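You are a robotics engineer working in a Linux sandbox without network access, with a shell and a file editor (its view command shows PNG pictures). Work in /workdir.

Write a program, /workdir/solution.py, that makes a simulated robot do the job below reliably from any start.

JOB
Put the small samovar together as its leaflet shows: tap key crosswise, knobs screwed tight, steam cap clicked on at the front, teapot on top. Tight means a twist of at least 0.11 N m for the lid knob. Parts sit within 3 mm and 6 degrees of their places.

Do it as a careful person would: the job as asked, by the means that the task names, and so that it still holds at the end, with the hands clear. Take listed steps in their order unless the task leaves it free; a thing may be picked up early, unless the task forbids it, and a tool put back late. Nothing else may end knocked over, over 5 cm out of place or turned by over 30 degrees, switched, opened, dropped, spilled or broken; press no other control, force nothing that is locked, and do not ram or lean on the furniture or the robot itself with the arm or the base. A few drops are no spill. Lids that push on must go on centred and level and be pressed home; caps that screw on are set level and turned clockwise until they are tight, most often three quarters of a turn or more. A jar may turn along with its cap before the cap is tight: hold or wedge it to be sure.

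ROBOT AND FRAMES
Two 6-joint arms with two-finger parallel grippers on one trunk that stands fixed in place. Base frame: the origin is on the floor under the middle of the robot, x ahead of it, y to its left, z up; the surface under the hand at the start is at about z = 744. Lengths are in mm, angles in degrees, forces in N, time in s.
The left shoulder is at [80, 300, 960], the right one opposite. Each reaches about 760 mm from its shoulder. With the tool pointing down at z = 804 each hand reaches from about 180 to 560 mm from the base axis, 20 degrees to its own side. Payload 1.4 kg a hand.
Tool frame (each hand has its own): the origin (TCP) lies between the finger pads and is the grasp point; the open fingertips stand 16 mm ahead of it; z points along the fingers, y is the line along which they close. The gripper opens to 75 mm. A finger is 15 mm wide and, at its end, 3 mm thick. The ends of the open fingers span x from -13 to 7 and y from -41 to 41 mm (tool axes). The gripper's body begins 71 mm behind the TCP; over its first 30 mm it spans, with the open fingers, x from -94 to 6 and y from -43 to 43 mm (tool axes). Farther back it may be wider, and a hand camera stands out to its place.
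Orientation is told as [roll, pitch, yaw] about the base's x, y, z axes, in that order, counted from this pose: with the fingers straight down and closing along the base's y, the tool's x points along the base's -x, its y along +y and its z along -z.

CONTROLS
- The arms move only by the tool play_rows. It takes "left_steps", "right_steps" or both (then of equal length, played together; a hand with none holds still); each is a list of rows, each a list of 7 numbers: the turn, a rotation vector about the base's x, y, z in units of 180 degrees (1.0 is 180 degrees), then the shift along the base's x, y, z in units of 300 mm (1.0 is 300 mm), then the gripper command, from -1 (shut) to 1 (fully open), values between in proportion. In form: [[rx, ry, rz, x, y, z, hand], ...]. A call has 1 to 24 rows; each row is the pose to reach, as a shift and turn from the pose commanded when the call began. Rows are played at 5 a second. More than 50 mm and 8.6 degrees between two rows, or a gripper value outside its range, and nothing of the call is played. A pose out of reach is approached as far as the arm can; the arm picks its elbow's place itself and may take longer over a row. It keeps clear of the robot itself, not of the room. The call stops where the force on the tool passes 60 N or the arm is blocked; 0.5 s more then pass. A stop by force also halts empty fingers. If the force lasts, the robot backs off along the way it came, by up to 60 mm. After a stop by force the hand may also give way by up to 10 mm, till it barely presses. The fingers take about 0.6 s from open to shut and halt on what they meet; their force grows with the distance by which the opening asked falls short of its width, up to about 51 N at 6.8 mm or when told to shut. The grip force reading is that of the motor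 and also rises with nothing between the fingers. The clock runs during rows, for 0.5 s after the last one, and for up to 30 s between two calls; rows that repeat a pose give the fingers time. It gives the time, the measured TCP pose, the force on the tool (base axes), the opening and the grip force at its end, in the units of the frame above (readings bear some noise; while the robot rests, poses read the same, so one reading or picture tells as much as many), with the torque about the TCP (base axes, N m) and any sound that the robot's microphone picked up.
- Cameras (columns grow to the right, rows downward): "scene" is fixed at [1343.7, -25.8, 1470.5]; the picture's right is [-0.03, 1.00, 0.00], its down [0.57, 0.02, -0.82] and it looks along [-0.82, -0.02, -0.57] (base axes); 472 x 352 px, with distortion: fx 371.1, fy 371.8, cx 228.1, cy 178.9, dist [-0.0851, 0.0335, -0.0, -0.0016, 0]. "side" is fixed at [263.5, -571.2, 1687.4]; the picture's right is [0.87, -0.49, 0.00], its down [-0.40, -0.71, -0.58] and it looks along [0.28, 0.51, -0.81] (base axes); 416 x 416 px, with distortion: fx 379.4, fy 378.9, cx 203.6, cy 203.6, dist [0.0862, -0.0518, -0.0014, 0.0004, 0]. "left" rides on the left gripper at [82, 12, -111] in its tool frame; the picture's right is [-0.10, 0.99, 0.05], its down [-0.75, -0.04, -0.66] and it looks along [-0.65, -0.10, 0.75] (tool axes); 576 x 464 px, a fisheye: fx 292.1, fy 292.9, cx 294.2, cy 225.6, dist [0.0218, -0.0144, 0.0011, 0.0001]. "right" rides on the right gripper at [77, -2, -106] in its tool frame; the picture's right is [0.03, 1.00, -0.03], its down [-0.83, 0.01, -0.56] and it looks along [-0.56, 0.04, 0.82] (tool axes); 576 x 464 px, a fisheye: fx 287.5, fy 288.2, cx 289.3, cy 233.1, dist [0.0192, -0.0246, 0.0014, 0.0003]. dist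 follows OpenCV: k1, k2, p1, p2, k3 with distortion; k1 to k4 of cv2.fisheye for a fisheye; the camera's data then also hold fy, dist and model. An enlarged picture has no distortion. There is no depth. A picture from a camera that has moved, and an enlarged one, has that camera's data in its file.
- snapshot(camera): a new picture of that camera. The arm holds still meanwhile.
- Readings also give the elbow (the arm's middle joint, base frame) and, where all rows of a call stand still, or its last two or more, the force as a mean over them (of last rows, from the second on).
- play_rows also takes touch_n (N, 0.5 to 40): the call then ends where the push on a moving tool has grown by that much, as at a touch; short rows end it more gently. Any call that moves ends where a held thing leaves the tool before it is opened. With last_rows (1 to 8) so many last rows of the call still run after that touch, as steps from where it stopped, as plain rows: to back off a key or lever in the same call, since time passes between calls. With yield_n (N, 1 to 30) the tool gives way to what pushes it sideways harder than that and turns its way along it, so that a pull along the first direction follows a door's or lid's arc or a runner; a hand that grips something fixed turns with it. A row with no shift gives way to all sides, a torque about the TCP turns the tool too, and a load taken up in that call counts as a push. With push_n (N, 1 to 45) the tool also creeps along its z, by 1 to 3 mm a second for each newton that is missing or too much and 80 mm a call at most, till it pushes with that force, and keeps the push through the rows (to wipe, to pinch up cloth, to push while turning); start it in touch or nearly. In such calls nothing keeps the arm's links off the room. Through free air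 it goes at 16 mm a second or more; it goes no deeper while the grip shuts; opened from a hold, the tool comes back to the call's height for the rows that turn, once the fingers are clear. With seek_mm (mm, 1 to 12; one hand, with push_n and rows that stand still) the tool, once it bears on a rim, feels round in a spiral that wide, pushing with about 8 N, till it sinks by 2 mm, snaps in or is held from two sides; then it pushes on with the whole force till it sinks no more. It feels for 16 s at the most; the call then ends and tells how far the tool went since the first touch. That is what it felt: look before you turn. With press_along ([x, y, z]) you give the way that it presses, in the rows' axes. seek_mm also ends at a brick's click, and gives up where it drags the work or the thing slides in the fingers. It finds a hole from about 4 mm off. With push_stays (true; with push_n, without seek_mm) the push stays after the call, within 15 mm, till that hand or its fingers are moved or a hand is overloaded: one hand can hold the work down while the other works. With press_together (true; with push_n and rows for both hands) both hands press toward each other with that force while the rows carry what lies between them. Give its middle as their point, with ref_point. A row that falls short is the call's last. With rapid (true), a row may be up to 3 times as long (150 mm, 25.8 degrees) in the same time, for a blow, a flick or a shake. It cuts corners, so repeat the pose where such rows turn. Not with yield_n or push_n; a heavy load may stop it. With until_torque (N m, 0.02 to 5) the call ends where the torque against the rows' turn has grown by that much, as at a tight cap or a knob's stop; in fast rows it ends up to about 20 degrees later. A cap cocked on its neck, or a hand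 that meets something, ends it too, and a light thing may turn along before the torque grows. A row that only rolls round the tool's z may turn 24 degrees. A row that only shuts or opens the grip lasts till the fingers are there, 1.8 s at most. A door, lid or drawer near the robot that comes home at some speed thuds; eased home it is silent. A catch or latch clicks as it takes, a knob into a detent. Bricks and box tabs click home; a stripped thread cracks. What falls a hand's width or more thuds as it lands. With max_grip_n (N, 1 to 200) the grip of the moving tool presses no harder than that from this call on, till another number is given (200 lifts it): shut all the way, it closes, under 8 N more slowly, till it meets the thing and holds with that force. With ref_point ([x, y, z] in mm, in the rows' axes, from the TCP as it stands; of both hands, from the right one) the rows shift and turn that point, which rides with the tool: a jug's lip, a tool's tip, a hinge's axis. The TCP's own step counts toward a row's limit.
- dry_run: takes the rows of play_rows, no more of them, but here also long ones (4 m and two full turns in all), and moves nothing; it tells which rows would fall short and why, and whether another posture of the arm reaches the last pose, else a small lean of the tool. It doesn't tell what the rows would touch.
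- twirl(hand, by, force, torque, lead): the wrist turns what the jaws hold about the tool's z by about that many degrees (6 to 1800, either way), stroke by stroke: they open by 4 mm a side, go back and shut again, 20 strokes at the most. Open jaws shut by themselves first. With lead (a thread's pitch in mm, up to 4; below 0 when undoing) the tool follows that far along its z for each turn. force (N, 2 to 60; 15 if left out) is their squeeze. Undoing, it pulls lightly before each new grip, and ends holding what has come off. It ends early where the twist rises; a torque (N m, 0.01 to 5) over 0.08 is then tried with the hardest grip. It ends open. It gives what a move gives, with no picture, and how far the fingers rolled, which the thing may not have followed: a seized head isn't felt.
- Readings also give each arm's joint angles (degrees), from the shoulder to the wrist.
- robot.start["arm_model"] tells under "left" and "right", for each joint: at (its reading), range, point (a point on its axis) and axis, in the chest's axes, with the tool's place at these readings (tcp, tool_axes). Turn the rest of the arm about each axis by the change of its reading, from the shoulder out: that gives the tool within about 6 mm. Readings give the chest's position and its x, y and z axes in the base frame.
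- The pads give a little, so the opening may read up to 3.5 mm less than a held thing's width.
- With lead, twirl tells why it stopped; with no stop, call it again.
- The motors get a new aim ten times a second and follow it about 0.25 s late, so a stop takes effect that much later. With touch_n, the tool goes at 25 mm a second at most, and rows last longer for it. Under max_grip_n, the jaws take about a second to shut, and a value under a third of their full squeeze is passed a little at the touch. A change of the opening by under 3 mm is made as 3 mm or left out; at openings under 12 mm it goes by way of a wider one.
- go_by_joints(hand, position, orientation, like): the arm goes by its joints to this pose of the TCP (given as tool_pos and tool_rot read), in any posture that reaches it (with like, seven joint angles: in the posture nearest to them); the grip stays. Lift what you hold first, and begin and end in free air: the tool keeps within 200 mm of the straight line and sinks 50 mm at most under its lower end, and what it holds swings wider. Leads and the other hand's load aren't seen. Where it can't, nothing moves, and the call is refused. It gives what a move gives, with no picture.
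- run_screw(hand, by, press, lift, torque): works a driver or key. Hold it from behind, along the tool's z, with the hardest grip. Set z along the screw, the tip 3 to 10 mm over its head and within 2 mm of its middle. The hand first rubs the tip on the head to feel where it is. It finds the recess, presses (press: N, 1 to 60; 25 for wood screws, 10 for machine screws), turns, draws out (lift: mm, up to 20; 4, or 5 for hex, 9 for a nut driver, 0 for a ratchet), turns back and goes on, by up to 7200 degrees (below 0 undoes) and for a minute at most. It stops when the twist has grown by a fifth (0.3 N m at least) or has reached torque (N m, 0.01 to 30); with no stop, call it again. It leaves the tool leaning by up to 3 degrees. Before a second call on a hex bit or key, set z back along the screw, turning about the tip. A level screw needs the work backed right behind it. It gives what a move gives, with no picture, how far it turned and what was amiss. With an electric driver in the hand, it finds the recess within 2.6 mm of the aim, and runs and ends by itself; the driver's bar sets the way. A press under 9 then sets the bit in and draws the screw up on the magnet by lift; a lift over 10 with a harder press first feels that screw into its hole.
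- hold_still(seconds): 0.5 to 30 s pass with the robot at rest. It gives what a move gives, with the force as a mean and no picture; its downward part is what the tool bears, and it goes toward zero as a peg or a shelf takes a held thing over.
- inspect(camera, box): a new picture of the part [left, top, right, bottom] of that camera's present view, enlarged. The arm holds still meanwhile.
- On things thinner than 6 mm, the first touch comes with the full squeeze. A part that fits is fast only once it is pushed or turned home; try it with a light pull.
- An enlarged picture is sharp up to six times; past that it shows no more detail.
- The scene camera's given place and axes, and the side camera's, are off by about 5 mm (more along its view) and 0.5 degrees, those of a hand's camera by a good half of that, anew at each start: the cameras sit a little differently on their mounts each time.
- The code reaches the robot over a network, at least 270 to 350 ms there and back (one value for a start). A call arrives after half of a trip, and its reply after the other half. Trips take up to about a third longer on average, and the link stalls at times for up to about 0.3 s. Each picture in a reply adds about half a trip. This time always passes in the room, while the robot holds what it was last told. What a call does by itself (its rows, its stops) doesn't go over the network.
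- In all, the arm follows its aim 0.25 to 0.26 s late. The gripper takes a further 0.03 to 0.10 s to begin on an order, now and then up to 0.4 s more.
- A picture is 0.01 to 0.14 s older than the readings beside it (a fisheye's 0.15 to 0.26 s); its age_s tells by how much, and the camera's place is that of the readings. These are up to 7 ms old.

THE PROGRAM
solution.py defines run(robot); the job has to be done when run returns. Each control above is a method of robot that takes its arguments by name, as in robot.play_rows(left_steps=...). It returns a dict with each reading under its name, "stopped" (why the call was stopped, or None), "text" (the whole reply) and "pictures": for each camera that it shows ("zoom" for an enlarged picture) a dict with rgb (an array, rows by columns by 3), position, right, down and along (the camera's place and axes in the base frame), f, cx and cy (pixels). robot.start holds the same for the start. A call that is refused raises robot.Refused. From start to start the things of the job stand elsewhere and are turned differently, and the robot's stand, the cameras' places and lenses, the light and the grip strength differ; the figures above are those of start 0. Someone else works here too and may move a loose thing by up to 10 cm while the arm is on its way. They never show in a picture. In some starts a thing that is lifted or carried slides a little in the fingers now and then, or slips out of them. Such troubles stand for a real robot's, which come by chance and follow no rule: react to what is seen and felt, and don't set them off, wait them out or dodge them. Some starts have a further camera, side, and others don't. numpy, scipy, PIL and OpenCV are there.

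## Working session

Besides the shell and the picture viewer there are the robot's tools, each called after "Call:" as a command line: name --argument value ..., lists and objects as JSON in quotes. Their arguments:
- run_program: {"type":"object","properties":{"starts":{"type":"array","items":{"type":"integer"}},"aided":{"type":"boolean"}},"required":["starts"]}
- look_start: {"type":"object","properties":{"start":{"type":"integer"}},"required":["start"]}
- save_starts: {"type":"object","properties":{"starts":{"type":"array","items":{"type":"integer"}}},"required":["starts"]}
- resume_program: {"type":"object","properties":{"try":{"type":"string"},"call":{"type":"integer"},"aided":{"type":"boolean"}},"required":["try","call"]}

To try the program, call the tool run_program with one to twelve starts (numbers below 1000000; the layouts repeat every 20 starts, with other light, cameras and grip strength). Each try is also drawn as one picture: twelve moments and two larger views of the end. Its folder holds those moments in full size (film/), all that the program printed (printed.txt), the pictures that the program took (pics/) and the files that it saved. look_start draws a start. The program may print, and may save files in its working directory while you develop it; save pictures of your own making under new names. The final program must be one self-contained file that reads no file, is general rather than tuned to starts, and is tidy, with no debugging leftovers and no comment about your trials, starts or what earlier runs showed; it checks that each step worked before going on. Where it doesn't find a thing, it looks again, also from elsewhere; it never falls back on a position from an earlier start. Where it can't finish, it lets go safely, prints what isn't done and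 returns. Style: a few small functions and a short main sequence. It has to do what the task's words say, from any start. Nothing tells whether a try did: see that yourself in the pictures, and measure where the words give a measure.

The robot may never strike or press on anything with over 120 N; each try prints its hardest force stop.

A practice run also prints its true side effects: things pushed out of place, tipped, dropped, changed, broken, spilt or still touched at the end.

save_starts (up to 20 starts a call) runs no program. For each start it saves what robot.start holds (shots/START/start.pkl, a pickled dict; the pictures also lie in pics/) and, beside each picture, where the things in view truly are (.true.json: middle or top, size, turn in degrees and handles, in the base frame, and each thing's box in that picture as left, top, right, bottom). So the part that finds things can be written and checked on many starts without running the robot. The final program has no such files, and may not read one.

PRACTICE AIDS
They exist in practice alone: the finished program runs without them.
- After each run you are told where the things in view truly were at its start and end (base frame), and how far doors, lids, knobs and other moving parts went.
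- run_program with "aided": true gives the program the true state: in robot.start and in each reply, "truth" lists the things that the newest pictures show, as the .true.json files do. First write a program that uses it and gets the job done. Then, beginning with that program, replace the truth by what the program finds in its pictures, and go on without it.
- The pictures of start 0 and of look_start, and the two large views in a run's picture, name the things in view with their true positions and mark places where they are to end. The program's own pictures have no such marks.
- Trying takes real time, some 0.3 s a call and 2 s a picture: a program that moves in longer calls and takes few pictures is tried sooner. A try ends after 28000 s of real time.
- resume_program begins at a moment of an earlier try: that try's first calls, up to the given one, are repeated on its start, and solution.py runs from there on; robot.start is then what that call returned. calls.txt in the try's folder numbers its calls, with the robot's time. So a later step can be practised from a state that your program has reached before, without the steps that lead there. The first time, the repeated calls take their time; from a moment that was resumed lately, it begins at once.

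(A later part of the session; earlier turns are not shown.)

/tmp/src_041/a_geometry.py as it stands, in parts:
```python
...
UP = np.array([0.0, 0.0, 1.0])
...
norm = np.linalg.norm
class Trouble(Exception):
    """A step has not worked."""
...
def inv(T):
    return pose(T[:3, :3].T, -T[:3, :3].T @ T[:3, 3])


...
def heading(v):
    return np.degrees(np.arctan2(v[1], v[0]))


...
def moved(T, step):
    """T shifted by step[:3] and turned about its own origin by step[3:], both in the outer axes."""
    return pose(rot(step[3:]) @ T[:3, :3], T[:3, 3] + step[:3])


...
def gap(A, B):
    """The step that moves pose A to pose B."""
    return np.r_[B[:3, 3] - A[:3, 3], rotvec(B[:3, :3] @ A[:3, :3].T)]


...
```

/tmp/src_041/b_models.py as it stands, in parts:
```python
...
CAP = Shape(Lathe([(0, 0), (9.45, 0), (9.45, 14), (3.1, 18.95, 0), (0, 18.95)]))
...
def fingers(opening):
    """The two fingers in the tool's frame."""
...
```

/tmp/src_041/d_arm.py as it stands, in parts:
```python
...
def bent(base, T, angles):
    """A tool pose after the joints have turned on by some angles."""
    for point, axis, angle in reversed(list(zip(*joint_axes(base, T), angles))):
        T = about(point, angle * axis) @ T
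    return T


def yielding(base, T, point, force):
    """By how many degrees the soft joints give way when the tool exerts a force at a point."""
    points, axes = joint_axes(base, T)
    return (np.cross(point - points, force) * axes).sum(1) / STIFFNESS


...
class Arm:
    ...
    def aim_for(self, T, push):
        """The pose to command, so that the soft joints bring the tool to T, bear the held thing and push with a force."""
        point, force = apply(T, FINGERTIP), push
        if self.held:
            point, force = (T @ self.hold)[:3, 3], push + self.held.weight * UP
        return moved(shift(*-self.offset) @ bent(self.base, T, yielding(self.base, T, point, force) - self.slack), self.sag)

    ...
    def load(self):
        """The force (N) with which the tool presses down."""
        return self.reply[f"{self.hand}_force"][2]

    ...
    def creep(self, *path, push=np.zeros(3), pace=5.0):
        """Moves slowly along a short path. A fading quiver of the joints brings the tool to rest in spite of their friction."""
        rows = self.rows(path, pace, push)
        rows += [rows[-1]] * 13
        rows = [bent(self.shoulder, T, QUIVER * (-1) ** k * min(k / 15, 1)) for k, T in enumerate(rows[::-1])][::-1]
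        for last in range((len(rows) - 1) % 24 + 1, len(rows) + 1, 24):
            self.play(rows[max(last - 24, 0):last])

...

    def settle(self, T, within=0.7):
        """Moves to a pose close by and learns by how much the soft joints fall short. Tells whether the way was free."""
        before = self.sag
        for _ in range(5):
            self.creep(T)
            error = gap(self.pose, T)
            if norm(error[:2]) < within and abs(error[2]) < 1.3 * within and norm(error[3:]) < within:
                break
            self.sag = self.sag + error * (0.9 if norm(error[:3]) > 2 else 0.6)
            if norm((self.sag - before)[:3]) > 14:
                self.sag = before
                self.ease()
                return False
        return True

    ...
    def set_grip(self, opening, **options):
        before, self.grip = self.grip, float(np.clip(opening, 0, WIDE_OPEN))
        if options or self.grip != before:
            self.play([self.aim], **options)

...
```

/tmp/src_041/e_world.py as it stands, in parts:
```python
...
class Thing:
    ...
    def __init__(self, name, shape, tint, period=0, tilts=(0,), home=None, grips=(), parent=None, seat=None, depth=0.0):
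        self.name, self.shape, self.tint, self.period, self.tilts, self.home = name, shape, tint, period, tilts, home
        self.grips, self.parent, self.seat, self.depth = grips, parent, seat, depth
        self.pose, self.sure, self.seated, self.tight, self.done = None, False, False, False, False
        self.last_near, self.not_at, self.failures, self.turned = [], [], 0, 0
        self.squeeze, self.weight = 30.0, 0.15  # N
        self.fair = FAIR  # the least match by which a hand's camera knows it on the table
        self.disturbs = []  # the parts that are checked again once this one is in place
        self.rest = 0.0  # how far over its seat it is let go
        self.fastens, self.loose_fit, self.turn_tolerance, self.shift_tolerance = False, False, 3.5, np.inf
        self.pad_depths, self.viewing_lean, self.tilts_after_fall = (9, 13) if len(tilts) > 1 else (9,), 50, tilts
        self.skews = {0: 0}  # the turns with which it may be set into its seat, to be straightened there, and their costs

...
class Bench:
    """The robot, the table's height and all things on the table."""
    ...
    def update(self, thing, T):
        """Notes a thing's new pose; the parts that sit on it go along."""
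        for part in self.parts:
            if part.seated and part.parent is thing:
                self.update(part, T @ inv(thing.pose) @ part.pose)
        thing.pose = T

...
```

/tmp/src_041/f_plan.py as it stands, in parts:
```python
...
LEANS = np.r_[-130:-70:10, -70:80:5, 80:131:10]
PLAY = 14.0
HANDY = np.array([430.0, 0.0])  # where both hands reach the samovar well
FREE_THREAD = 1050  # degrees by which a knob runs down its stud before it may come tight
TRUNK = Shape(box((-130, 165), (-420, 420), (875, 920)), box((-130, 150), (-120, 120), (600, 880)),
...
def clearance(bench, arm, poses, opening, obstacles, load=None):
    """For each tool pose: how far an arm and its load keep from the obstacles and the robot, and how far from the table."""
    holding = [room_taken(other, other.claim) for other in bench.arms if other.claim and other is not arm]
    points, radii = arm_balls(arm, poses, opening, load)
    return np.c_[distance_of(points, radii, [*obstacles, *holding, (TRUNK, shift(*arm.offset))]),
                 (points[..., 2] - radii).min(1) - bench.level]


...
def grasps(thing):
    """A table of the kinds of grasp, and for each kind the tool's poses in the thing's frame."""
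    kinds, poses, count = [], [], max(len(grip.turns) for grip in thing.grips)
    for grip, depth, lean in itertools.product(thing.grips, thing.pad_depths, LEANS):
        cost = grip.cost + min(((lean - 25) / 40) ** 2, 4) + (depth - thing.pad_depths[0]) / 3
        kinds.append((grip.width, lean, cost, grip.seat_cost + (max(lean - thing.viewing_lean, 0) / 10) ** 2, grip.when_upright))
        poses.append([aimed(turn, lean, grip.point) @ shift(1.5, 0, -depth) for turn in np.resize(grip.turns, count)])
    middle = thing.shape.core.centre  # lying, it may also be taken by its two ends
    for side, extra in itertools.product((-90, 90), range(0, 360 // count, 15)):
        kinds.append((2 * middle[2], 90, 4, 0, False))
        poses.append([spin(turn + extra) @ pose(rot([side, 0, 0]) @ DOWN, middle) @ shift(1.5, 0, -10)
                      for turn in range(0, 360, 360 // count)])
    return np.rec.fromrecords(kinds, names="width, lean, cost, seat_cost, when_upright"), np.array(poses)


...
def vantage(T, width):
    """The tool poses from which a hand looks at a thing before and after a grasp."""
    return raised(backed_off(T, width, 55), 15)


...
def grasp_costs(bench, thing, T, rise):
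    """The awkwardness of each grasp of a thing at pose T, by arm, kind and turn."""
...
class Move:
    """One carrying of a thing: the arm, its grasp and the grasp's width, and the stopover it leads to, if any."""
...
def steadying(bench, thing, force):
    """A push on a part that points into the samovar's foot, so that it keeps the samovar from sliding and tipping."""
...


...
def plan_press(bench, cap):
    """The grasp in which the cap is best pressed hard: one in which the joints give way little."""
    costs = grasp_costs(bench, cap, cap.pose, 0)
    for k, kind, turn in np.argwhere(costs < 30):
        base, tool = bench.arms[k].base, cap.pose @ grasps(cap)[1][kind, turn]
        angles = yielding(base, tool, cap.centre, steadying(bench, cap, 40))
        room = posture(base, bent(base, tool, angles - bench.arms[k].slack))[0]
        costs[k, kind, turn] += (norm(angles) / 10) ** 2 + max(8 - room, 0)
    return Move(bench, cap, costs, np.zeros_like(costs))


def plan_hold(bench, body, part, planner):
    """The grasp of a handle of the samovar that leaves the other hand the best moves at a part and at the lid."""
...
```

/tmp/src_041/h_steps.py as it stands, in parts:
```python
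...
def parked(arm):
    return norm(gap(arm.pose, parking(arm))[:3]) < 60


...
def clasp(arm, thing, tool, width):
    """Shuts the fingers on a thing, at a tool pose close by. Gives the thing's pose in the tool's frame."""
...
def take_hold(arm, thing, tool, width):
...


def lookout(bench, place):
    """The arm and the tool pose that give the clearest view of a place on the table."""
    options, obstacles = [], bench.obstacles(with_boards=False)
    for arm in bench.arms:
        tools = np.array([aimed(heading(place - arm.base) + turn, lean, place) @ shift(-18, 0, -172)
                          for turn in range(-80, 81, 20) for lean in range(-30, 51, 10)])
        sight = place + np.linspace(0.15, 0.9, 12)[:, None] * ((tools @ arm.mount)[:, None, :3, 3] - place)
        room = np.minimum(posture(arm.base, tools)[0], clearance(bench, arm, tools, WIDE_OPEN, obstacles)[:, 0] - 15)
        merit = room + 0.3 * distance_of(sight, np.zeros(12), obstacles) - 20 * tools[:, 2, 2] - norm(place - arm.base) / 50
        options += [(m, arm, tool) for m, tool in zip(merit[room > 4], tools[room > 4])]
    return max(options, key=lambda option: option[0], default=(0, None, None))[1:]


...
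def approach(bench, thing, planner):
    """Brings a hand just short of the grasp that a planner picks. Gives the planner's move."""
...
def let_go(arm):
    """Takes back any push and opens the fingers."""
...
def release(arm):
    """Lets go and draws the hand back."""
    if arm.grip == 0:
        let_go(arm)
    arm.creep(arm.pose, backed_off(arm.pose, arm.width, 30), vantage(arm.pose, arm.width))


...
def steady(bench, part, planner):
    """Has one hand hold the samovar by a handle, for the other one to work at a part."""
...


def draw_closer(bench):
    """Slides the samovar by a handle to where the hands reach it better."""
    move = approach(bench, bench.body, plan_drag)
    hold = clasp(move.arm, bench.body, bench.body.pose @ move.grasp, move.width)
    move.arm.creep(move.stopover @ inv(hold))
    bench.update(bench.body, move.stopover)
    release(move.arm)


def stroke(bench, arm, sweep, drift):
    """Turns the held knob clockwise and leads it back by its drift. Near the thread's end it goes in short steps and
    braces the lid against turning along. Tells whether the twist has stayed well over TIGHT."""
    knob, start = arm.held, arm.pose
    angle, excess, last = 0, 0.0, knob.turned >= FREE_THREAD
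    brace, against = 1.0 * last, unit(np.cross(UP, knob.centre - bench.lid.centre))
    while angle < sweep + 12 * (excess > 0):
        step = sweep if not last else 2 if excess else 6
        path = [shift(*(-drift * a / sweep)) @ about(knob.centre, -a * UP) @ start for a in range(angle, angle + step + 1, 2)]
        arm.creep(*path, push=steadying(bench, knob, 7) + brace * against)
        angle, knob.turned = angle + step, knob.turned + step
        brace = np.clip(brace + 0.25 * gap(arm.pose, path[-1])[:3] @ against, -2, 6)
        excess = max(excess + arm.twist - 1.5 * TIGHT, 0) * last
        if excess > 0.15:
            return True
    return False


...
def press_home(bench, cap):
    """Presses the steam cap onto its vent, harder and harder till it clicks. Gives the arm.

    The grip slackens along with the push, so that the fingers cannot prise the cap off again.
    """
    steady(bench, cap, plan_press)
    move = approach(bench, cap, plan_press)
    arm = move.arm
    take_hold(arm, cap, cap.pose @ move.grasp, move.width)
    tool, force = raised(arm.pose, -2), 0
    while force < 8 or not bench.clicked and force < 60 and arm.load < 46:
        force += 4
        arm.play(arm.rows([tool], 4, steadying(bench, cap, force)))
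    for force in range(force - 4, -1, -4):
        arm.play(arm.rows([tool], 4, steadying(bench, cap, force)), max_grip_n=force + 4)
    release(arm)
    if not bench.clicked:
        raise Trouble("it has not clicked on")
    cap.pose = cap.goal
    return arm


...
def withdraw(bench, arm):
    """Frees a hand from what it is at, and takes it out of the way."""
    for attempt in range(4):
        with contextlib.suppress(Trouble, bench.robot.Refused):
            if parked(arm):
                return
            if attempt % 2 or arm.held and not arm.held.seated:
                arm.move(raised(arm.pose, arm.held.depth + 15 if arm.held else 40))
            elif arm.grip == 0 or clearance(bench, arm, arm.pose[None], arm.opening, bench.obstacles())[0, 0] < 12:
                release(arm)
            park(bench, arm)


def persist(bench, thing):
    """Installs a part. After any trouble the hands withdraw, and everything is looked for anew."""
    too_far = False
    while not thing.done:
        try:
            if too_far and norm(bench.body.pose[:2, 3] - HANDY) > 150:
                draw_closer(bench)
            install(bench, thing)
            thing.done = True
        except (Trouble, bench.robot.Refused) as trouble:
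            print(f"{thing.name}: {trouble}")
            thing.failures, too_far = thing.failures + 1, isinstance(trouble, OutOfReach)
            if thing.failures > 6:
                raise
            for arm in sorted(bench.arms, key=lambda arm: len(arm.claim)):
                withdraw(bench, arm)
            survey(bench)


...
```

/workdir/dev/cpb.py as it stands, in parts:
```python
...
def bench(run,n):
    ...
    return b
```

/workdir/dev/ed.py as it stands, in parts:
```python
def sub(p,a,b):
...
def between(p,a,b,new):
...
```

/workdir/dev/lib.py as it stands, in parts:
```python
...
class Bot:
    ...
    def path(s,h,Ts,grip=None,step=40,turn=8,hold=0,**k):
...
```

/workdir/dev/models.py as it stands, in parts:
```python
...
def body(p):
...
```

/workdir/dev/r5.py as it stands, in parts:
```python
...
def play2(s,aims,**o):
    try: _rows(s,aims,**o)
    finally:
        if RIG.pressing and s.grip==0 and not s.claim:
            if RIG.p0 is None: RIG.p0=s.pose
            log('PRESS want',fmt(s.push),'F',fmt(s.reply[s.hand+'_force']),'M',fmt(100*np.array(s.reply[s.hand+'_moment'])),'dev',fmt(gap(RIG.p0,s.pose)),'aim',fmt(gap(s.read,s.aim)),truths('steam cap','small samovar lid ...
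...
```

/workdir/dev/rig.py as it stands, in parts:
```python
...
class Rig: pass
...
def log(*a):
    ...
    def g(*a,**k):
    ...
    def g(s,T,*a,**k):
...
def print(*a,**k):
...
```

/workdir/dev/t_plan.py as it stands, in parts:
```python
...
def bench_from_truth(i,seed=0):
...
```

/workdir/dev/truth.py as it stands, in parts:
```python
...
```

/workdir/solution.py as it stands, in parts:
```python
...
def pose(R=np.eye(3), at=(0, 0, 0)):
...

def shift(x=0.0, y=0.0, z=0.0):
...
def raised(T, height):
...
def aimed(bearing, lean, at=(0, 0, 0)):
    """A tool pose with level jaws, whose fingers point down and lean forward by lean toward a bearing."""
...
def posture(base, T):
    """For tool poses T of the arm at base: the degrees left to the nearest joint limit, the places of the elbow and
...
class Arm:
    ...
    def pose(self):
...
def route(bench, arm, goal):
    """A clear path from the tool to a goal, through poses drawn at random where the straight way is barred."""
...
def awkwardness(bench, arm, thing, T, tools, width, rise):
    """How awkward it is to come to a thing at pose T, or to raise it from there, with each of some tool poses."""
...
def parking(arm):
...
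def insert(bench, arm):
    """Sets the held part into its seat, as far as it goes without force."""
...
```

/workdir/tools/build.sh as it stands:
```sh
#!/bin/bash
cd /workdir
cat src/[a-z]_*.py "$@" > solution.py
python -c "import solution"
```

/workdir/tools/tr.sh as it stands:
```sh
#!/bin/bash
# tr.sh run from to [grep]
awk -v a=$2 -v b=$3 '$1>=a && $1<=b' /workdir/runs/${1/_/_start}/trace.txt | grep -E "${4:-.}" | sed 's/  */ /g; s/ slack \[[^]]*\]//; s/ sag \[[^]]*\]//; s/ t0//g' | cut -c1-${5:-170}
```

Call:
resume_program --try "042_start101" --call 137 --aided true

```text
start 101: the program crashed; ended at 364 s after 5 calls; force stops 0; side effects: sv urn is still touched; picture: runs/049_start101/film.png
truly, at the start (base frame, mm): small samovar middle [479.0, 29.0, 839.0], turned 84.0 degrees; tap key middle [385.0, 172.0, 756.0], turned 29.0 degrees; small samovar lid middle [517.0, 345.0, 764.0], turned 98.0 degrees; samovar crown middle [589.0, -146.0, 767.0], turned -173.0 degrees; spotted teapot middle [533.0, -260.0, 778.0], turned -140.0 degrees; spotted teapot lid middle [429.0, -231.0, 763.0], turned 178.0 degrees; lid knob middle [295.0, 301.0, 759.0], turned 114.0 degrees; lid knob middle [315.0, 277.0, 759.0], turned 37.0 degrees; steam cap middle [443.0, -164.0, 757.0], turned -134.0 degrees; teapot board middle [539.0, -211.0, 745.0], turned -80.0 degrees; samovar lid board middle [405.0, 286.0, 754.0], turned -69.0 degrees; orange t-shirt middle [674.0, -487.0, 771.0], its own corners (two of the hem, then the upper outer ends) [[698.0, -563.0, 740.0], [672.0, -495.0, 740.0], [758.0, -415.0, 740.0], [613.0, -559.0, 740.0]], the middle of its top edge [675.0, -401.0, 744.0], 21% lying open
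truly, at the end (base frame, mm): small samovar middle [478.0, 28.0, 839.0], turned 85.0 degrees; tap key middle [385.0, 172.0, 756.0], turned 29.0 degrees; small samovar lid middle [445.0, 30.0, 900.0], turned 86.0 degrees; samovar crown middle [589.0, -146.0, 767.0], turned -173.0 degrees; spotted teapot middle [533.0, -260.0, 778.0], turned -140.0 degrees; spotted teapot lid middle [429.0, -231.0, 763.0], turned 178.0 degrees; lid knob middle [295.0, 301.0, 759.0], turned 114.0 degrees; lid knob middle [315.0, 277.0, 759.0], turned 37.0 degrees; steam cap middle [493.0, 27.0, 909.0], turned -65.0 degrees; teapot board middle [539.0, -211.0, 745.0], turned -80.0 degrees; samovar lid board middle [405.0, 286.0, 754.0], turned -69.0 degrees; samovar leaflet middle [832.0, -44.0, 872.0], turned -66.0 degrees
2.8153778891971903
Traceback (most recent call last):
  File "solution.py", line 2198, in run
    arm.width=19; arm.creep(arm.pose,vantage(arm.pose,19))
                  ~~~~~~~~~^^^^^^^^^^^^^^^^^^^^^^^^^^^^^^^
  File "solution.py", line 2113, in creep
    if push is None: return _creep(s,*path,**k)
                            ~~~~~~^^^^^^^^^^^^^
  File "solution.py", line 815, in creep
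    self.play(rows[max(last - 24, 0):last])
    ~~~~~~~~~^^^^^^^^^^^^^^^^^^^^^^^^^^^^^^
  File "solution.py", line 2094, in play
    try: r=_play(s,aims,**o)
           ~~~~~^^^^^^^^^^^^
  File "solution.py", line 788, in play
    raise Trouble(f"the {self.hand} arm has stopped short: {cut_short}")
<run_path>.Trouble: the left arm has stopped short: out of reach
```

```bash
cd /workdir; sed -i 's/    arm.width=19; arm.creep(arm.pose,vantage(arm.pose,19))/    arm.width=19/' dev/r6.py; tools/build.sh dev/rig.py dev/r6.py
```

```text
(no output)
```

Call:
resume_program --try "042_start101" --call 137 --aided true

```text
start 101: the program crashed; ended at 359 s after 3 calls; force stops 0; side effects: sv urn is still touched; picture: runs/050_start101/film.png
truly, at the start (base frame, mm): small samovar middle [479.0, 29.0, 839.0], turned 84.0 degrees; tap key middle [385.0, 172.0, 756.0], turned 29.0 degrees; small samovar lid middle [517.0, 345.0, 764.0], turned 98.0 degrees; samovar crown middle [589.0, -146.0, 767.0], turned -173.0 degrees; spotted teapot middle [533.0, -260.0, 778.0], turned -140.0 degrees; spotted teapot lid middle [429.0, -231.0, 763.0], turned 178.0 degrees; lid knob middle [295.0, 301.0, 759.0], turned 114.0 degrees; lid knob middle [315.0, 277.0, 759.0], turned 37.0 degrees; steam cap middle [443.0, -164.0, 757.0], turned -134.0 degrees; teapot board middle [539.0, -211.0, 745.0], turned -80.0 degrees; samovar lid board middle [405.0, 286.0, 754.0], turned -69.0 degrees; orange t-shirt middle [674.0, -487.0, 771.0], its own corners (two of the hem, then the upper outer ends) [[698.0, -563.0, 740.0], [672.0, -495.0, 740.0], [758.0, -415.0, 740.0], [613.0, -559.0, 740.0]], the middle of its top edge [675.0, -401.0, 744.0], 21%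 lying open
truly, at the end (base frame, mm): small samovar middle [478.0, 28.0, 839.0], turned 85.0 degrees; tap key middle [385.0, 172.0, 756.0], turned 29.0 degrees; small samovar lid middle [445.0, 30.0, 900.0], turned 86.0 degrees; samovar crown middle [589.0, -146.0, 767.0], turned -173.0 degrees; spotted teapot middle [533.0, -260.0, 778.0], turned -140.0 degrees; spotted teapot lid middle [429.0, -231.0, 763.0], turned 178.0 degrees; lid knob middle [295.0, 301.0, 759.0], turned 114.0 degrees; lid knob middle [315.0, 277.0, 759.0], turned 37.0 degrees; steam cap middle [493.0, 27.0, 909.0], turned -65.0 degrees; teapot board middle [539.0, -211.0, 745.0], turned -80.0 degrees; samovar lid board middle [405.0, 286.0, 754.0], turned -69.0 degrees; samovar leaflet middle [832.0, -44.0, 872.0], turned -66.0 degrees
2.8153778891971903
Traceback (most recent call last):
  File "solution.py", line 2199, in run
    travel(b,arm,raised(cap.pose@grasp,30)); arm.settle(raised(cap.pose@grasp,20)); see(b,arm,cap,15)
    ~~~~~~^^^^^^^^^^^^^^^^^^^^^^^^^^^^^^^^^
  File "solution.py", line 1574, in travel
    arm.follow(route(bench, arm, goal), 40)
               ~~~~~^^^^^^^^^^^^^^^^^^
  File "solution.py", line 1175, in route
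    raise Trouble("no clear way for the arm")
<run_path>.Trouble: no clear way for the arm
```

```bash
cd /workdir; sed -i 's/    arm.width=19$/    arm.width=19; park(b,arm)/' dev/r6.py; tools/build.sh; cat > /tmp/q.py <<'E'
from cpb import *
from solution import *
b=bench('042_101',137); cap=b.cap; arm=b.arms[0]
RAIL=np.array([-19.5,0,0.75])
tools=np.array([cap.pose@aimed(t,-50,(0,0,17))@shift(*-RAIL) for t in range(0,360,10)])
c=awkwardness(b,arm,cap,cap.pose,tools,11,0); print(c); T=tools[c.argmin()]; print(T, posture(arm.base,raised(T,30))[0])
print(len(route(b,arm,parking(arm)))); arm.read=parking(arm)
print(len(route(b,arm,raised(T,30))))
E
python -c "import sys; sys.path.insert(0,'dev'); exec(open('/tmp/q.py').read())"; tools/build.sh dev/rig.py dev/r6.py
```

```text
[inf 2.8 inf inf inf inf inf inf inf inf inf inf inf inf inf inf inf inf inf inf inf inf inf inf inf inf inf inf inf inf inf inf inf inf inf inf]
[[ -0.1  -1.   -0.1 497.2]
 [ -0.6   0.1  -0.8  25.2]
 [  0.8  -0.   -0.6 940.6]
 [  0.    0.    0.    1. ]] 14.71760294948227
90
94
```

Call:
resume_program --try "042_start101" --call 137 --aided true

```text
start 101: the program ran to its end; ended at 447 s after 35 calls; force stops 0; side effects: sv vent is still touched; sv urn is still touched; picture: runs/051_start101/film.png
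truly, at the start (base frame, mm): small samovar middle [479.0, 29.0, 839.0], turned 84.0 degrees; tap key middle [385.0, 172.0, 756.0], turned 29.0 degrees; small samovar lid middle [517.0, 345.0, 764.0], turned 98.0 degrees; samovar crown middle [589.0, -146.0, 767.0], turned -173.0 degrees; spotted teapot middle [533.0, -260.0, 778.0], turned -140.0 degrees; spotted teapot lid middle [429.0, -231.0, 763.0], turned 178.0 degrees; lid knob middle [295.0, 301.0, 759.0], turned 114.0 degrees; lid knob middle [315.0, 277.0, 759.0], turned 37.0 degrees; steam cap middle [443.0, -164.0, 757.0], turned -134.0 degrees; teapot board middle [539.0, -211.0, 745.0], turned -80.0 degrees; samovar lid board middle [405.0, 286.0, 754.0], turned -69.0 degrees; orange t-shirt middle [674.0, -487.0, 771.0], its own corners (two of the hem, then the upper outer ends) [[698.0, -563.0, 740.0], [672.0, -495.0, 740.0], [758.0, -415.0, 740.0], [613.0, -559.0, 740.0]], the middle of its top edge [675.0, -401.0, 744.0], 21% lying open
truly, at the end (base frame, mm): small samovar middle [478.0, 28.0, 839.0], turned 85.0 degrees; tap key middle [385.0, 172.0, 756.0], turned 29.0 degrees; small samovar lid middle [444.0, 31.0, 900.0], turned 86.0 degrees; samovar crown middle [589.0, -146.0, 767.0], turned -173.0 degrees; spotted teapot middle [533.0, -260.0, 778.0], turned -140.0 degrees; spotted teapot lid middle [429.0, -231.0, 763.0], turned 178.0 degrees; lid knob middle [295.0, 301.0, 759.0], turned 114.0 degrees; lid knob middle [315.0, 277.0, 759.0], turned 37.0 degrees; steam cap middle [492.0, 27.0, 908.0], turned -64.0 degrees; teapot board middle [539.0, -211.0, 745.0], turned -80.0 degrees; samovar lid board middle [405.0, 286.0, 754.0], turned -69.0 degrees; samovar leaflet middle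 [832.0, -44.0, 872.0], turned -66.0 degrees
2.8153778891971903
shots 157
0 F [3.1, 0.2, 0.3] 11.7 [0.7 -0.6 -1.3 -0.1 -0.3 0.1] rail -0.5 493 27 909 y-64 t0 | 445 30 900 y86 t0 []
shots 160
4 F [1.9, -0.6, 5.0] 11.8 [-0.6 1.3 0.2 0.3 0.3 0.0] rail -0.7 492 27 909 y-64 t0 | 445 30 900 y86 t0 []
8 F [1.4, -0.6, 8.5] 11.8 [-1.9 -0.3 -1.9 0.5 0.4 -0.1] rail -1.0 492 27 909 y-64 t0 | 445 30 900 y86 t0 []
12 F [-0.5, -0.3, 11.2] 12.2 [-2.4 0.5 -3.4 0.6 0.6 -0.1] rail -1.0 492 27 909 y-64 t0 | 445 30 900 y86 t0 []
16 F [0.1, 1.0, 14.7] 12.2 [-3.1 0.4 -4.6 0.7 0.7 0.1] rail -1.1 492 27 909 y-64 t0 | 445 30 900 y86 t0 []
20 F [-0.8, 0.0, 17.3] 12.3 [-3.7 0.4 -6.0 1.0 0.9 -0.1] rail -1.3 492 27 909 y-64 t0 | 445 30 900 y86 t0 []
24 F [2.1, -0.6, 22.9] 12.4 [-5.1 1.0 -9.1 1.3 1.4 -0.1] rail -1.6 492 27 909 y-64 t0 | 445 30 900 y86 t0 []
28 F [1.0, -0.7, 25.5] 12.4 [-5.8 0.5 -10.9 1.6 1.8 -0.3] rail -1.8 492 27 909 y-64 t0 | 445 30 900 y86 t0 []
32 F [2.0, -1.3, 28.5] 12.6 [-6.5 1.1 -16.1 2.0 1.7 -0.1] rail -2.2 492 27 909 y-64 t0 | 445 30 900 y86 t0 []
shots 170
36 F [-2.6, -1.4, 27.9] 12.8 [-6.3 0.9 -16.2 2.4 2.0 -0.1] rail -2.6 492 27 909 y-63 t0 | 445 30 900 y86 t0 []
the left arm has stopped short: stopped in row 12 (left hand): the arm was blocked; the commanded pose is now the measured one F [-5.4, 0.7, -0.1] 11.7 [-3.3 -6.9 7.6 -3.6 -0.6 -1.0] rail 2.9 492 27 908 y-64 t0 | 444 31 900 y86 t0 ['heard: snap', 'stops so far: 1', 'stopped in row 12 (left hand): the arm was blocked; the commanded pose is now the measured one']
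```

```bash
cd /workdir; python tools/raw.py s400 051_101:156,157,169,170; tools/tr.sh 051_101 137 160
```

```text
141 play l 19 [-270.6 601.5 111.0 0.7 -5.8 103.1] g33 -> open 34.4 F [-1.5 -2.3 -2.8] Mz 0.07
142 play l 20 [269.6 -615.9 -90.6 -75.8 19.8 12.1] g33 -> open 34.4 F [7.8 -0.7 -0.3] Mz 0.00
147 settle l x5 left [-1.1 -0.7 3.2 -0.2 0.2 -0.2] 
148 see l steam cap 0.75/411 off [15.7 13.7 9.1] err[5.9 10.0 8.7] yaw0 tilt0/0
151 settle l x3 left [0.3 0.1 0.8 -0.1 0.1 0.2] 
152 see l steam cap 0.79/558 off [16.3 14.5 9.0] err[5.9 10.0 8.7] yaw0 tilt0/0
153 play l 1 [0.0 0.0 0.0 0.0 0.0 0.0] g12 -> open 11.7 F [1.2 0.5 -0.2] Mz 0.02
155 settle l x2 left [0.5 -0.4 0.1 -0.0 -0.2 -0.1] 
158 play l 16 [0.0 -0.0 -5.0 0.0 0.0 0.0] g12 -> open 11.7 F [3.1 0.2 0.3] Mz -0.03
```

View /tmp/o.jpg

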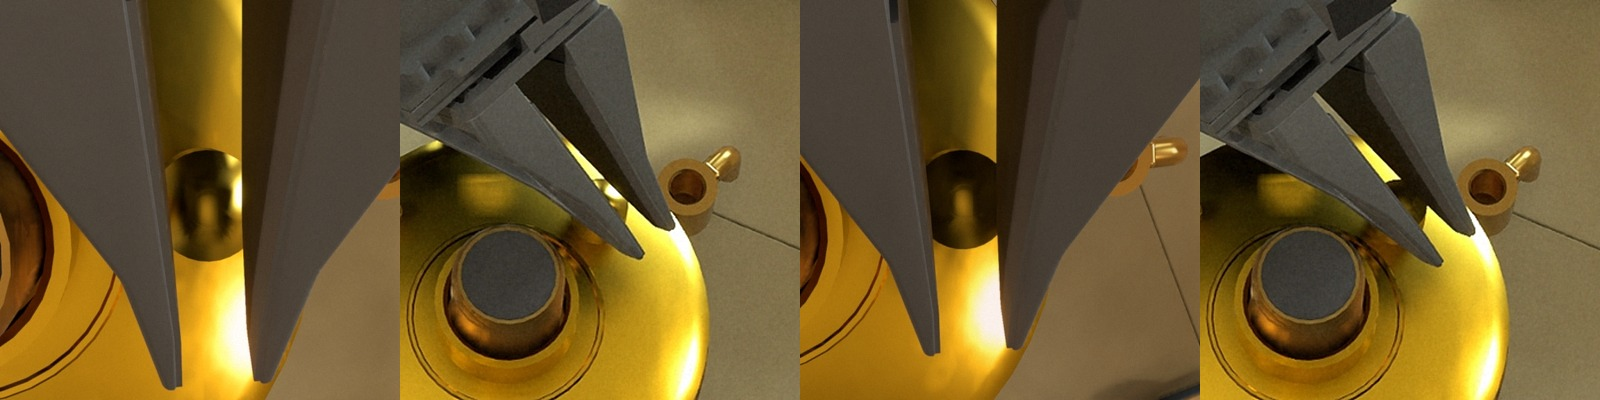

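```bash
cd /workdir; tools/build.sh; cat > /tmp/q.py <<'E'
import sys,pickle; sys.path[:0]=['/workdir','/workdir/dev']
import numpy as np, solution as S
from scipy.spatial.transform import Rotation
for run,hand in (('045_start101','left'),('051_start101','left'),('042_start101','left'),('042_start100','right'),('037_start80',None),('047_start101','left')):
    f=open(f'runs/{run}/log.pks','rb'); E=[]
    while 1:
        try: e=pickle.load(f)
        except Exception: break
        if e['call']=='play_rows': E.append(e)
    i=([k for k,e in enumerate(E) if 'blocked' in e['text']] or [len(E)-3])[0]; hand='left' if 'left_steps' in E[i]['args'] else 'right'
    k=i-1
    while E[k]['st'][hand+'_force'][2]>2.5: k-=1
    st=E[k]['st']; R0=S.pose(Rotation.from_euler('xyz',st[hand+'_tool_rot'],degrees=True).as_matrix()@S.DOWN,st[hand+'_tool_pos']); aim=R0; o=run
    for e in E[k+1:i+1]:
        A=[S.moved(aim,np.r_[300*np.array(r[3:6]),180*np.array(r[:3])]) for r in e['args'][hand+'_steps']]; aim=A[-1]
        d=[(S.norm(g[:3]),S.norm(g[3:])) for g in (S.gap(R0,a) for a in A)]
        if max(d)[0]>160: o+='  %.0f/%.0f(end %.0f)'%(*max(d),d[-1][0])
    print(o,E[i]['st']['stopped'])
E
python /tmp/q.py
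```

```text
045_start101  166/34(end 133)  182/37(end 133)  198/41(end 133)  213/45(end 133)  227/49(end 133)  241/52(end 133) stopped in row 11 (left hand): the arm was blocked; the commanded pose is now the measured one
051_start101  171/31(end 171)  194/36(end 194)  216/40(end 194)  238/45(end 194) stopped in row 12 (left hand): the arm was blocked; the commanded pose is now the measured one
042_start101  171/34(end 171)  187/37(end 187)  203/41(end 203)  219/45(end 219) stopped in row 6 (left hand): the arm was blocked; the commanded pose is now the measured one
042_start100  165/30(end 165)  186/35(end 186)  207/39(end 207)  227/43(end 227) stopped in row 7 (right hand): the arm was blocked; the commanded pose is now the measured one
037_start80  170/30(end 170)  192/35(end 192)  213/39(end 213)  233/43(end 233) stopped in row 7 (left hand): the arm was blocked; the commanded pose is now the measured one
047_start101  172/34(end 141)  187/37(end 141)  202/41(end 141)  216/44(end 141) None
```

```bash
cd /workdir; python - <<'E'
import sys; sys.path.insert(0,'dev')
from ed import *
sub('src/d_arm.py','''    def settle(self, T, within=0.7):''','''    def find_aim(self):
        """After a stop the commanded pose is not known. In free air it is told by where the arm comes to rest."""
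        self.creep(self.pose)
        self.aim = self.aim_for(self.pose, self.push)

    def settle(self, T, within=0.7):''')
sub('src/e_world.py','self.last_near, self.not_at, self.failures, self.turned = [], [], 0, 0','self.last_near, self.not_at, self.failures, self.turned, self.presses = [], [], 0, 0, 0')
sub('src/f_plan.py','PLAY = 14.0\n','PLAY = 14.0\nASTRIDE = 12.0  # the opening at which the fingers ride on the steam cap\'s cone\n')
sub('src/f_plan.py','''    return np.rec.fromrecords(''','''    for extra in (0, 5) * (thing.shape is CAP):  # the fingers' back edges, laid level across its top
        kinds.append((ASTRIDE, -50, 100, 0, True))
        poses.append([aimed(turn + extra, -50, 17 * UP) @ shift(22, 0, 2.3) for turn in range(0, 360, 360 // count)])
    return np.rec.fromrecords(''')
sub('src/f_plan.py','''    """The grasp in which the cap is best pressed hard: one in which the joints give way little."""
    costs = grasp_costs(bench, cap, cap.pose, 0)
''','''    """The grasp in which the cap is best pressed hard: one in which the joints give way little.

    If a press has not done it, the cap may have slid through the fingers. They are then laid across its top.
    """
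    (kinds, poses), costs = grasps(cap), grasp_costs(bench, cap, cap.pose, 0)
''')
sub('src/f_plan.py','cap.pose @ grasps(cap)[1][kind, turn]','cap.pose @ poses[kind, turn]')
sub('src/f_plan.py','''    return Move(bench, cap, costs, np.zeros_like(costs))''','''    if cap.presses % 3:
        costs += np.where(kinds.width == ASTRIDE, -112, 15)[:, None]
    return Move(bench, cap, costs, np.zeros_like(costs))''')
sub('src/h_steps.py','''def lookout(bench, place):''','''def straddle(arm, thing, tool, width):
    """Lays the fingers, some way apart, onto a thing."""
    arm.set_grip(width, max_grip_n=thing.squeeze)
    if not arm.settle(raised(tool, 4), 1.0):
        raise Trouble("the fingers have met something")
    arm.creep(raised(tool, -1))
    arm.held, arm.hold, arm.width = thing, inv(tool) @ thing.pose, width


def lookout(bench, place):''')
sub('src/h_steps.py','''    if arm.grip == 0:
        let_go(arm)''','''    if arm.held or arm.grip == 0:
        let_go(arm)''')
between('src/h_steps.py','def draw_closer(bench):','def stroke(','''def draw_closer(bench, near_enough):
    """Slides the samovar by a handle toward where the hands reach it best, if it is far from there."""
    if norm(bench.body.pose[:2, 3] - HANDY) > near_enough:
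        move = approach(bench, bench.body, plan_drag)
        hold = clasp(move.arm, bench.body, bench.body.pose @ move.grasp, move.width)
        move.arm.creep(move.stopover @ inv(hold))
        bench.update(bench.body, move.stopover)
        release(move.arm)


''')
sub('src/h_steps.py','''    steady(bench, cap, plan_press)
    move = approach(bench, cap, plan_press)
    arm = move.arm
    take_hold(arm, cap, cap.pose @ move.grasp, move.width)
    tool, force = raised(arm.pose, -2), 0
''','''    if cap.presses:
        draw_closer(bench, 80)
    steady(bench, cap, plan_press)
    move = approach(bench, cap, plan_press)
    arm, engage = move.arm, straddle if move.width == ASTRIDE else take_hold
    engage(arm, cap, cap.pose @ move.grasp, move.width)
    tool, force, cap.presses = raised(arm.pose, -2), 0, cap.presses + 1
''')
sub('src/h_steps.py','''            if parked(arm):
                return
            if attempt''','''            if parked(arm):
                return arm.find_aim()
            if attempt''')
sub('src/h_steps.py','for attempt in range(4):\n        with contextlib','for attempt in range(5):\n        with contextlib')
sub('src/h_steps.py','elif arm.grip == 0 or clearance(','elif arm.held or arm.grip == 0 or clearance(')
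sub('src/h_steps.py','''            if too_far and norm(bench.body.pose[:2, 3] - HANDY) > 150:
                draw_closer(bench)''','''            if too_far:
                draw_closer(bench, 150)''')
E
tools/build.sh; cat > dev/t_rail.py <<'E'
from t_plan import *
np.set_printoptions(precision=0,suppress=True,linewidth=200)
def lag(b,m):
    T=b.cap.pose@m.grasp; base=m.arm.base
    return S.norm(S.gap(T,S.bent(base,T,S.yielding(base,T,b.cap.centre,S.steadying(b,b.cap,40))))[:3])
for i in range(int(sys.argv[1]),20,2):
    b=bench_from_truth(i); t0=time.time()
    for th in b.parts[:5]: th.pose=th.goal; th.seated=True
    cap=b.cap; o=f'{i} {b.body.pose[:2,3]} d{S.norm(b.body.pose[:2,3]-S.HANDY):.0f} '
    for cap.presses in (0,1):
        h=S.plan_hold(b,b.body,cap,S.plan_press); h.arm.claim=[b.body.pose@h.grasp,S.vantage(b.body.pose@h.grasp,h.width)]
        m=S.plan_press(b,cap); h.arm.claim=[]
        o+=f' | hold {h.arm.hand[0]} {h.cost:.0f} press {m.arm.hand[0]} lean {m.lean} cost {m.cost:.1f} lag40 {lag(b,m):.0f}'
    print(o,'%.0fs'%(time.time()-t0))
E
cd dev; (python t_rail.py 0 > /tmp/a.txt & python t_rail.py 1 >/tmp/b.txt; wait); sort -n /tmp/a.txt /tmp/b.txt
```

```text
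0 [558. -17.] d129  | hold l 14 press r lean 45 cost 12.8 lag40 233 | hold r 19 press l lean -50 cost 15.9 lag40 246 7s
1 [448.  32.] d37  | hold r 13 press l lean 25 cost 9.8 lag40 204 | hold l 6 press r lean -50 cost 4.9 lag40 257 8s
2 [ 569. -185.] d232  | hold l 14 press r lean 45 cost 11.1 lag40 180 | hold l 29 press r lean 45 cost 26.1 lag40 180 5s
3 [491. 107.] d123  | hold r 13 press l lean 45 cost 10.7 lag40 160 | hold r 15 press l lean -50 cost 12.9 lag40 190 9s
4 [ 443. -237.] d237  | hold l 13 press r lean 45 cost 10.3 lag40 123 | hold l 28 press r lean 45 cost 25.3 lag40 123 7s
5 [ 541. -190.] d220  | hold l 13 press r lean 45 cost 11.1 lag40 186 | hold l 17 press r lean -50 cost 11.9 lag40 186 6s
6 [405.  -7.] d27  | hold l 5 press r lean 15 cost 2.8 lag40 113 | hold l 12 press r lean -50 cost 10.3 lag40 192 12s
7 [398. -33.] d46  | hold l 5 press r lean 15 cost 2.6 lag40 106 | hold l 12 press r lean -50 cost 10.5 lag40 185 12s
8 [ 490. -138.] d150  | hold l 4 press r lean 15 cost 3.1 lag40 115 | hold l 3 press r lean -50 cost 1.7 lag40 179 9s
9 [360. -86.] d111  | hold l 6 press r lean 10 cost 4.0 lag40 120 | hold l 3 press r lean -50 cost 1.7 lag40 176 8s
10 [522.  19.] d94  | hold r 11 press l lean 40 cost 9.0 lag40 186 | hold r 7 press l lean -50 cost 4.3 lag40 219 7s
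11 [ 529. -153.] d182  | hold l 13 press r lean 45 cost 11.2 lag40 186 | hold l 28 press r lean 45 cost 26.2 lag40 186 7s
12 [ 497. -224.] d234  | hold l 4 press r lean 15 cost 2.5 lag40 109 | hold l 3 press r lean -50 cost 1.6 lag40 173 9s
13 [433.  91.] d91  | hold r 9 press l lean 35 cost 7.6 lag40 138 | hold r 7 press l lean -50 cost 5.2 lag40 173 10s
14 [419. -89.] d90  | hold l 8 press r lean 30 cost 7.2 lag40 149 | hold l 17 press r lean -50 cost 15.6 lag40 183 12s
15 [466.  33.] d49  | hold l 11 press r lean 35 cost 9.1 lag40 189 | hold l 26 press r lean 35 cost 24.1 lag40 189 9s
16 [457. -72.] d77  | hold r 8 press l lean 25 cost 5.1 lag40 175 | hold r 6 press l lean -50 cost 2.8 lag40 215 9s
17 [446. -28.] d32  | hold l 5 press r lean 15 cost 2.9 lag40 118 | hold l 3 press r lean -50 cost 1.7 lag40 183 9s
18 [422. -80.] d81  | hold r 7 press l lean 20 cost 4.4 lag40 151 | hold r 11 press l lean -50 cost 9.4 lag40 221 11s
19 [ 562. -150.] d200  | hold l 5 press r lean 20 cost 3.9 lag40 151 | hold l 4 press r lean -50 cost 2.5 lag40 208 7s
```

```bash
cd /workdir; cat > /tmp/q.py <<'E'
import sys; sys.path.insert(0,'/workdir/dev')
from t_plan import *
np.set_printoptions(precision=0,suppress=True,linewidth=200)
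for i in (2,4,11,15,14,0):
    b=bench_from_truth(i); t0=time.time()
    for th in b.parts[:5]: th.pose=th.goal; th.seated=True
    cap=b.cap; kinds,poses=S.grasps(cap); c=S.grasp_costs(b,cap,cap.pose,0)
    for k,kind,turn in np.argwhere((c<60)&(kinds.width==12)[:,None]):
        T=cap.pose@poses[kind,turn]; base=b.arms[k].base; a=S.yielding(base,T,cap.centre,S.steadying(b,cap,40))
        print(i,k,'dir %.0f'%S.heading(T[:,2]),'cost %.1f'%c[k,kind,turn],a,'room %.0f -> %.0f'%(S.posture(base,T)[0],S.posture(base,S.bent(base,T,a))[0]))
E
python /tmp/q.py
```

```text
2 1 dir 86 cost 13.1 [-0. 12.  7. -2. 32.  0.] room 25 -> 26
2 1 dir -54 cost 6.4 [ -0.  12.   7.   2. -31.  -0.] room 21 -> 21
2 1 dir -44 cost 13.4 [ -0.  12.   8.  11. -29.  -0.] room 5 -> 5
2 1 dir 76 cost 4.8 [-0. 12.  7.  7. 31.  0.] room 10 -> 10
2 1 dir -59 cost 7.2 [ -0.  12.   6.  -3. -31.  -0.] room 24 -> 27
2 1 dir -49 cost 8.1 [ -0.  12.   7.   6. -30.  -0.] room 13 -> 13
2 1 dir 81 cost 5.2 [-0. 12.  7.  3. 32.  0.] room 18 -> 18
4 1 dir 79 cost 12.7 [-0.  8.  5. -4. 32.  0.] room 29 -> 29
4 1 dir -71 cost 6.3 [ -0.   8.   4. -16. -27.  -0.] room 21 -> 38
4 1 dir -61 cost 6.4 [ -0.   8.   5.  -8. -30.  -0.] room 35 -> 39
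4 1 dir -51 cost 11.4 [ -0.   8.   6.   1. -31.  -0.] room 24 -> 23
4 1 dir 69 cost 4.5 [-0.  8.  6.  5. 31.  0.] room 13 -> 13
4 1 dir -66 cost 6.8 [ -0.   8.   5. -12. -29.  -0.] room 28 -> 40
4 1 dir -56 cost 7.6 [ -0.   8.   5.  -4. -31.  -0.] room 31 -> 31
4 1 dir 64 cost 4.3 [-0.  8.  7. 10. 30.  0.] room 5 -> 5
4 1 dir 74 cost 5.3 [-0.  8.  6.  1. 32.  0.] room 22 -> 21
11 1 dir -56 cost 13.3 [ -1.  12.   6.  -6. -30.  -0.] room 21 -> 27
14 1 dir -18 cost 12.1 [ -1.  10.   7.  13. -28.  -0.] room 3 -> 3
0 0 dir -101 cost 14.9 [  0.  14.   8.   5. -32.  -0.] room 13 -> 14
0 0 dir 29 cost 12.3 [ 0. 14.  8.  8. 30.  0.] room 9 -> 9
0 0 dir -96 cost 6.7 [  0.  14.   8.   9. -31.  -0.] room 7 -> 7
```

```bash
cd /workdir; python - <<'E'
import sys; sys.path.insert(0,'dev')
from ed import *
between('src/f_plan.py','    for extra in (0, 5) * (thing.shape is CAP)','    return np.rec.fromrecords(','''    if thing.shape is CAP:  # the fingers' back edges may also be laid level across its top
        for extra, (lean, x, z) in itertools.product((0, 5), [(-50, 17, -3.8), (-50, 24, 4.7), (-46, 31.5, 14)]):
            kinds.append((ASTRIDE, lean, 100, 0, True))
            poses.append([aimed(turn + extra, lean, 17 * UP) @ shift(x, 0, z) for turn in range(0, 360, 360 // count)])
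''')
E
tools/build.sh; cd dev; (python t_rail.py 0 > /tmp/a.txt & python t_rail.py 1 >/tmp/b.txt; wait); sort -n /tmp/a.txt /tmp/b.txt | sed 's/ | [^|]* | / /'
```

```text
0 [558. -17.] d129  hold r 9 press l lean -50 cost 6.1 lag40 254 7s
1 [448.  32.] d37  hold r 6 press l lean -50 cost 4.8 lag40 233 7s
2 [ 569. -185.] d232  hold l 8 press r lean -50 cost 5.3 lag40 210 5s
3 [491. 107.] d123  hold r 7 press l lean -50 cost 4.6 lag40 198 9s
4 [ 443. -237.] d237  hold l 7 press r lean -50 cost 4.9 lag40 155 8s
5 [ 541. -190.] d220  hold l 10 press r lean -50 cost 4.7 lag40 197 7s
6 [405.  -7.] d27  hold l 7 press r lean -50 cost 4.5 lag40 178 13s
7 [398. -33.] d46  hold l 6 press r lean -50 cost 4.3 lag40 168 14s
8 [ 490. -138.] d150  hold l 2 press r lean -46 cost 0.2 lag40 172 9s
9 [360. -86.] d111  hold l 2 press r lean -46 cost -0.2 lag40 170 9s
10 [522.  19.] d94  hold r 4 press l lean -46 cost 2.2 lag40 211 7s
11 [ 529. -153.] d182  hold l 28 press r lean 45 cost 26.2 lag40 186 7s
12 [ 497. -224.] d234  hold l 2 press r lean -46 cost 0.0 lag40 166 9s
13 [433.  91.] d91  hold r 5 press l lean -50 cost 3.1 lag40 175 10s
14 [419. -89.] d90  hold l 4 press r lean -50 cost 2.4 lag40 175 11s
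15 [466.  33.] d49  hold l 26 press r lean 35 cost 24.1 lag40 189 9s
16 [457. -72.] d77  hold r 4 press l lean -46 cost 0.9 lag40 207 8s
17 [446. -28.] d32  hold l 2 press r lean -46 cost 0.1 lag40 176 9s
18 [422. -80.] d81  hold r 7 press l lean -50 cost 5.8 lag40 223 10s
19 [ 562. -150.] d200  hold l 2 press r lean -46 cost 0.5 lag40 194 7s
```

```bash
cd /workdir; sed -i 's/np.argwhere(costs < 30)/np.argwhere(costs < 65)/' src/f_plan.py; tools/build.sh; sed -i 's/(2,4,11,15,14,0)/(11,15)/; s/print(i,k,/print(i,k,kind-len(kinds)+6,/' /tmp/q.py; python /tmp/q.py
```

```text
11 1 0 dir -46 cost 4.5 [ -1.  12.   7.   2. -32.  -0.] room 21 -> 21
11 1 0 dir -36 cost 5.0 [ -1.  12.   8.  12. -30.  -0.] room 6 -> 5
11 1 3 dir -51 cost 4.9 [ -1.  12.   6.  -3. -32.  -0.] room 29 -> 29
11 1 3 dir -41 cost 4.2 [ -1.  12.   7.   7. -31.  -0.] room 13 -> 13
15 0 0 dir 25 cost 3.4 [ 1. 12.  7.  7. 31.  0.] room 14 -> 14
15 0 0 dir 35 cost 5.2 [ 1. 12.  6. -3. 32.  0.] room 28 -> 30
15 0 3 dir 20 cost 3.9 [ 1. 12.  8. 12. 30.  0.] room 6 -> 6
15 0 3 dir 30 cost 3.7 [ 1. 12.  7.  2. 32.  0.] room 22 -> 22
15 1 0 dir -25 cost 4.6 [ -1.  13.   7.   3. -32.  -0.] room 20 -> 20
15 1 0 dir -15 cost 5.2 [ -1.  13.   8.  12. -30.  -0.] room 5 -> 5
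15 1 3 dir -30 cost 6.3 [ -1.  13.   7.  -2. -32.  -0.] room 21 -> 25
15 1 3 dir -20 cost 4.3 [ -1.  13.   8.   8. -31.  -0.] room 13 -> 12
```

```bash
cd /workdir; cp dev/r5.py dev/r7.py; cat >> dev/r7.py <<'E'
LAST=5
_steady=steady
def steady(b,t,p):
    if t is not b.cap: _steady(b,t,p)
_ph2=press_home
def press_home(b,c):
    c.presses=max(c.presses,1)
    return _ph2(b,c)
Bench.clicked=property(lambda s: s.sounds[-1:]==['snap'] and not any(0<norm(a.push)<38 for a in s.arms if a.held is s.cap))
E
sed -i 's/if RIG.pressing and s.grip==0 and not s.claim/if RIG.pressing and s.held/' dev/r5.py dev/r7.py; tools/build.sh dev/rig.py dev/r7.py
```

```text
(no output)
```

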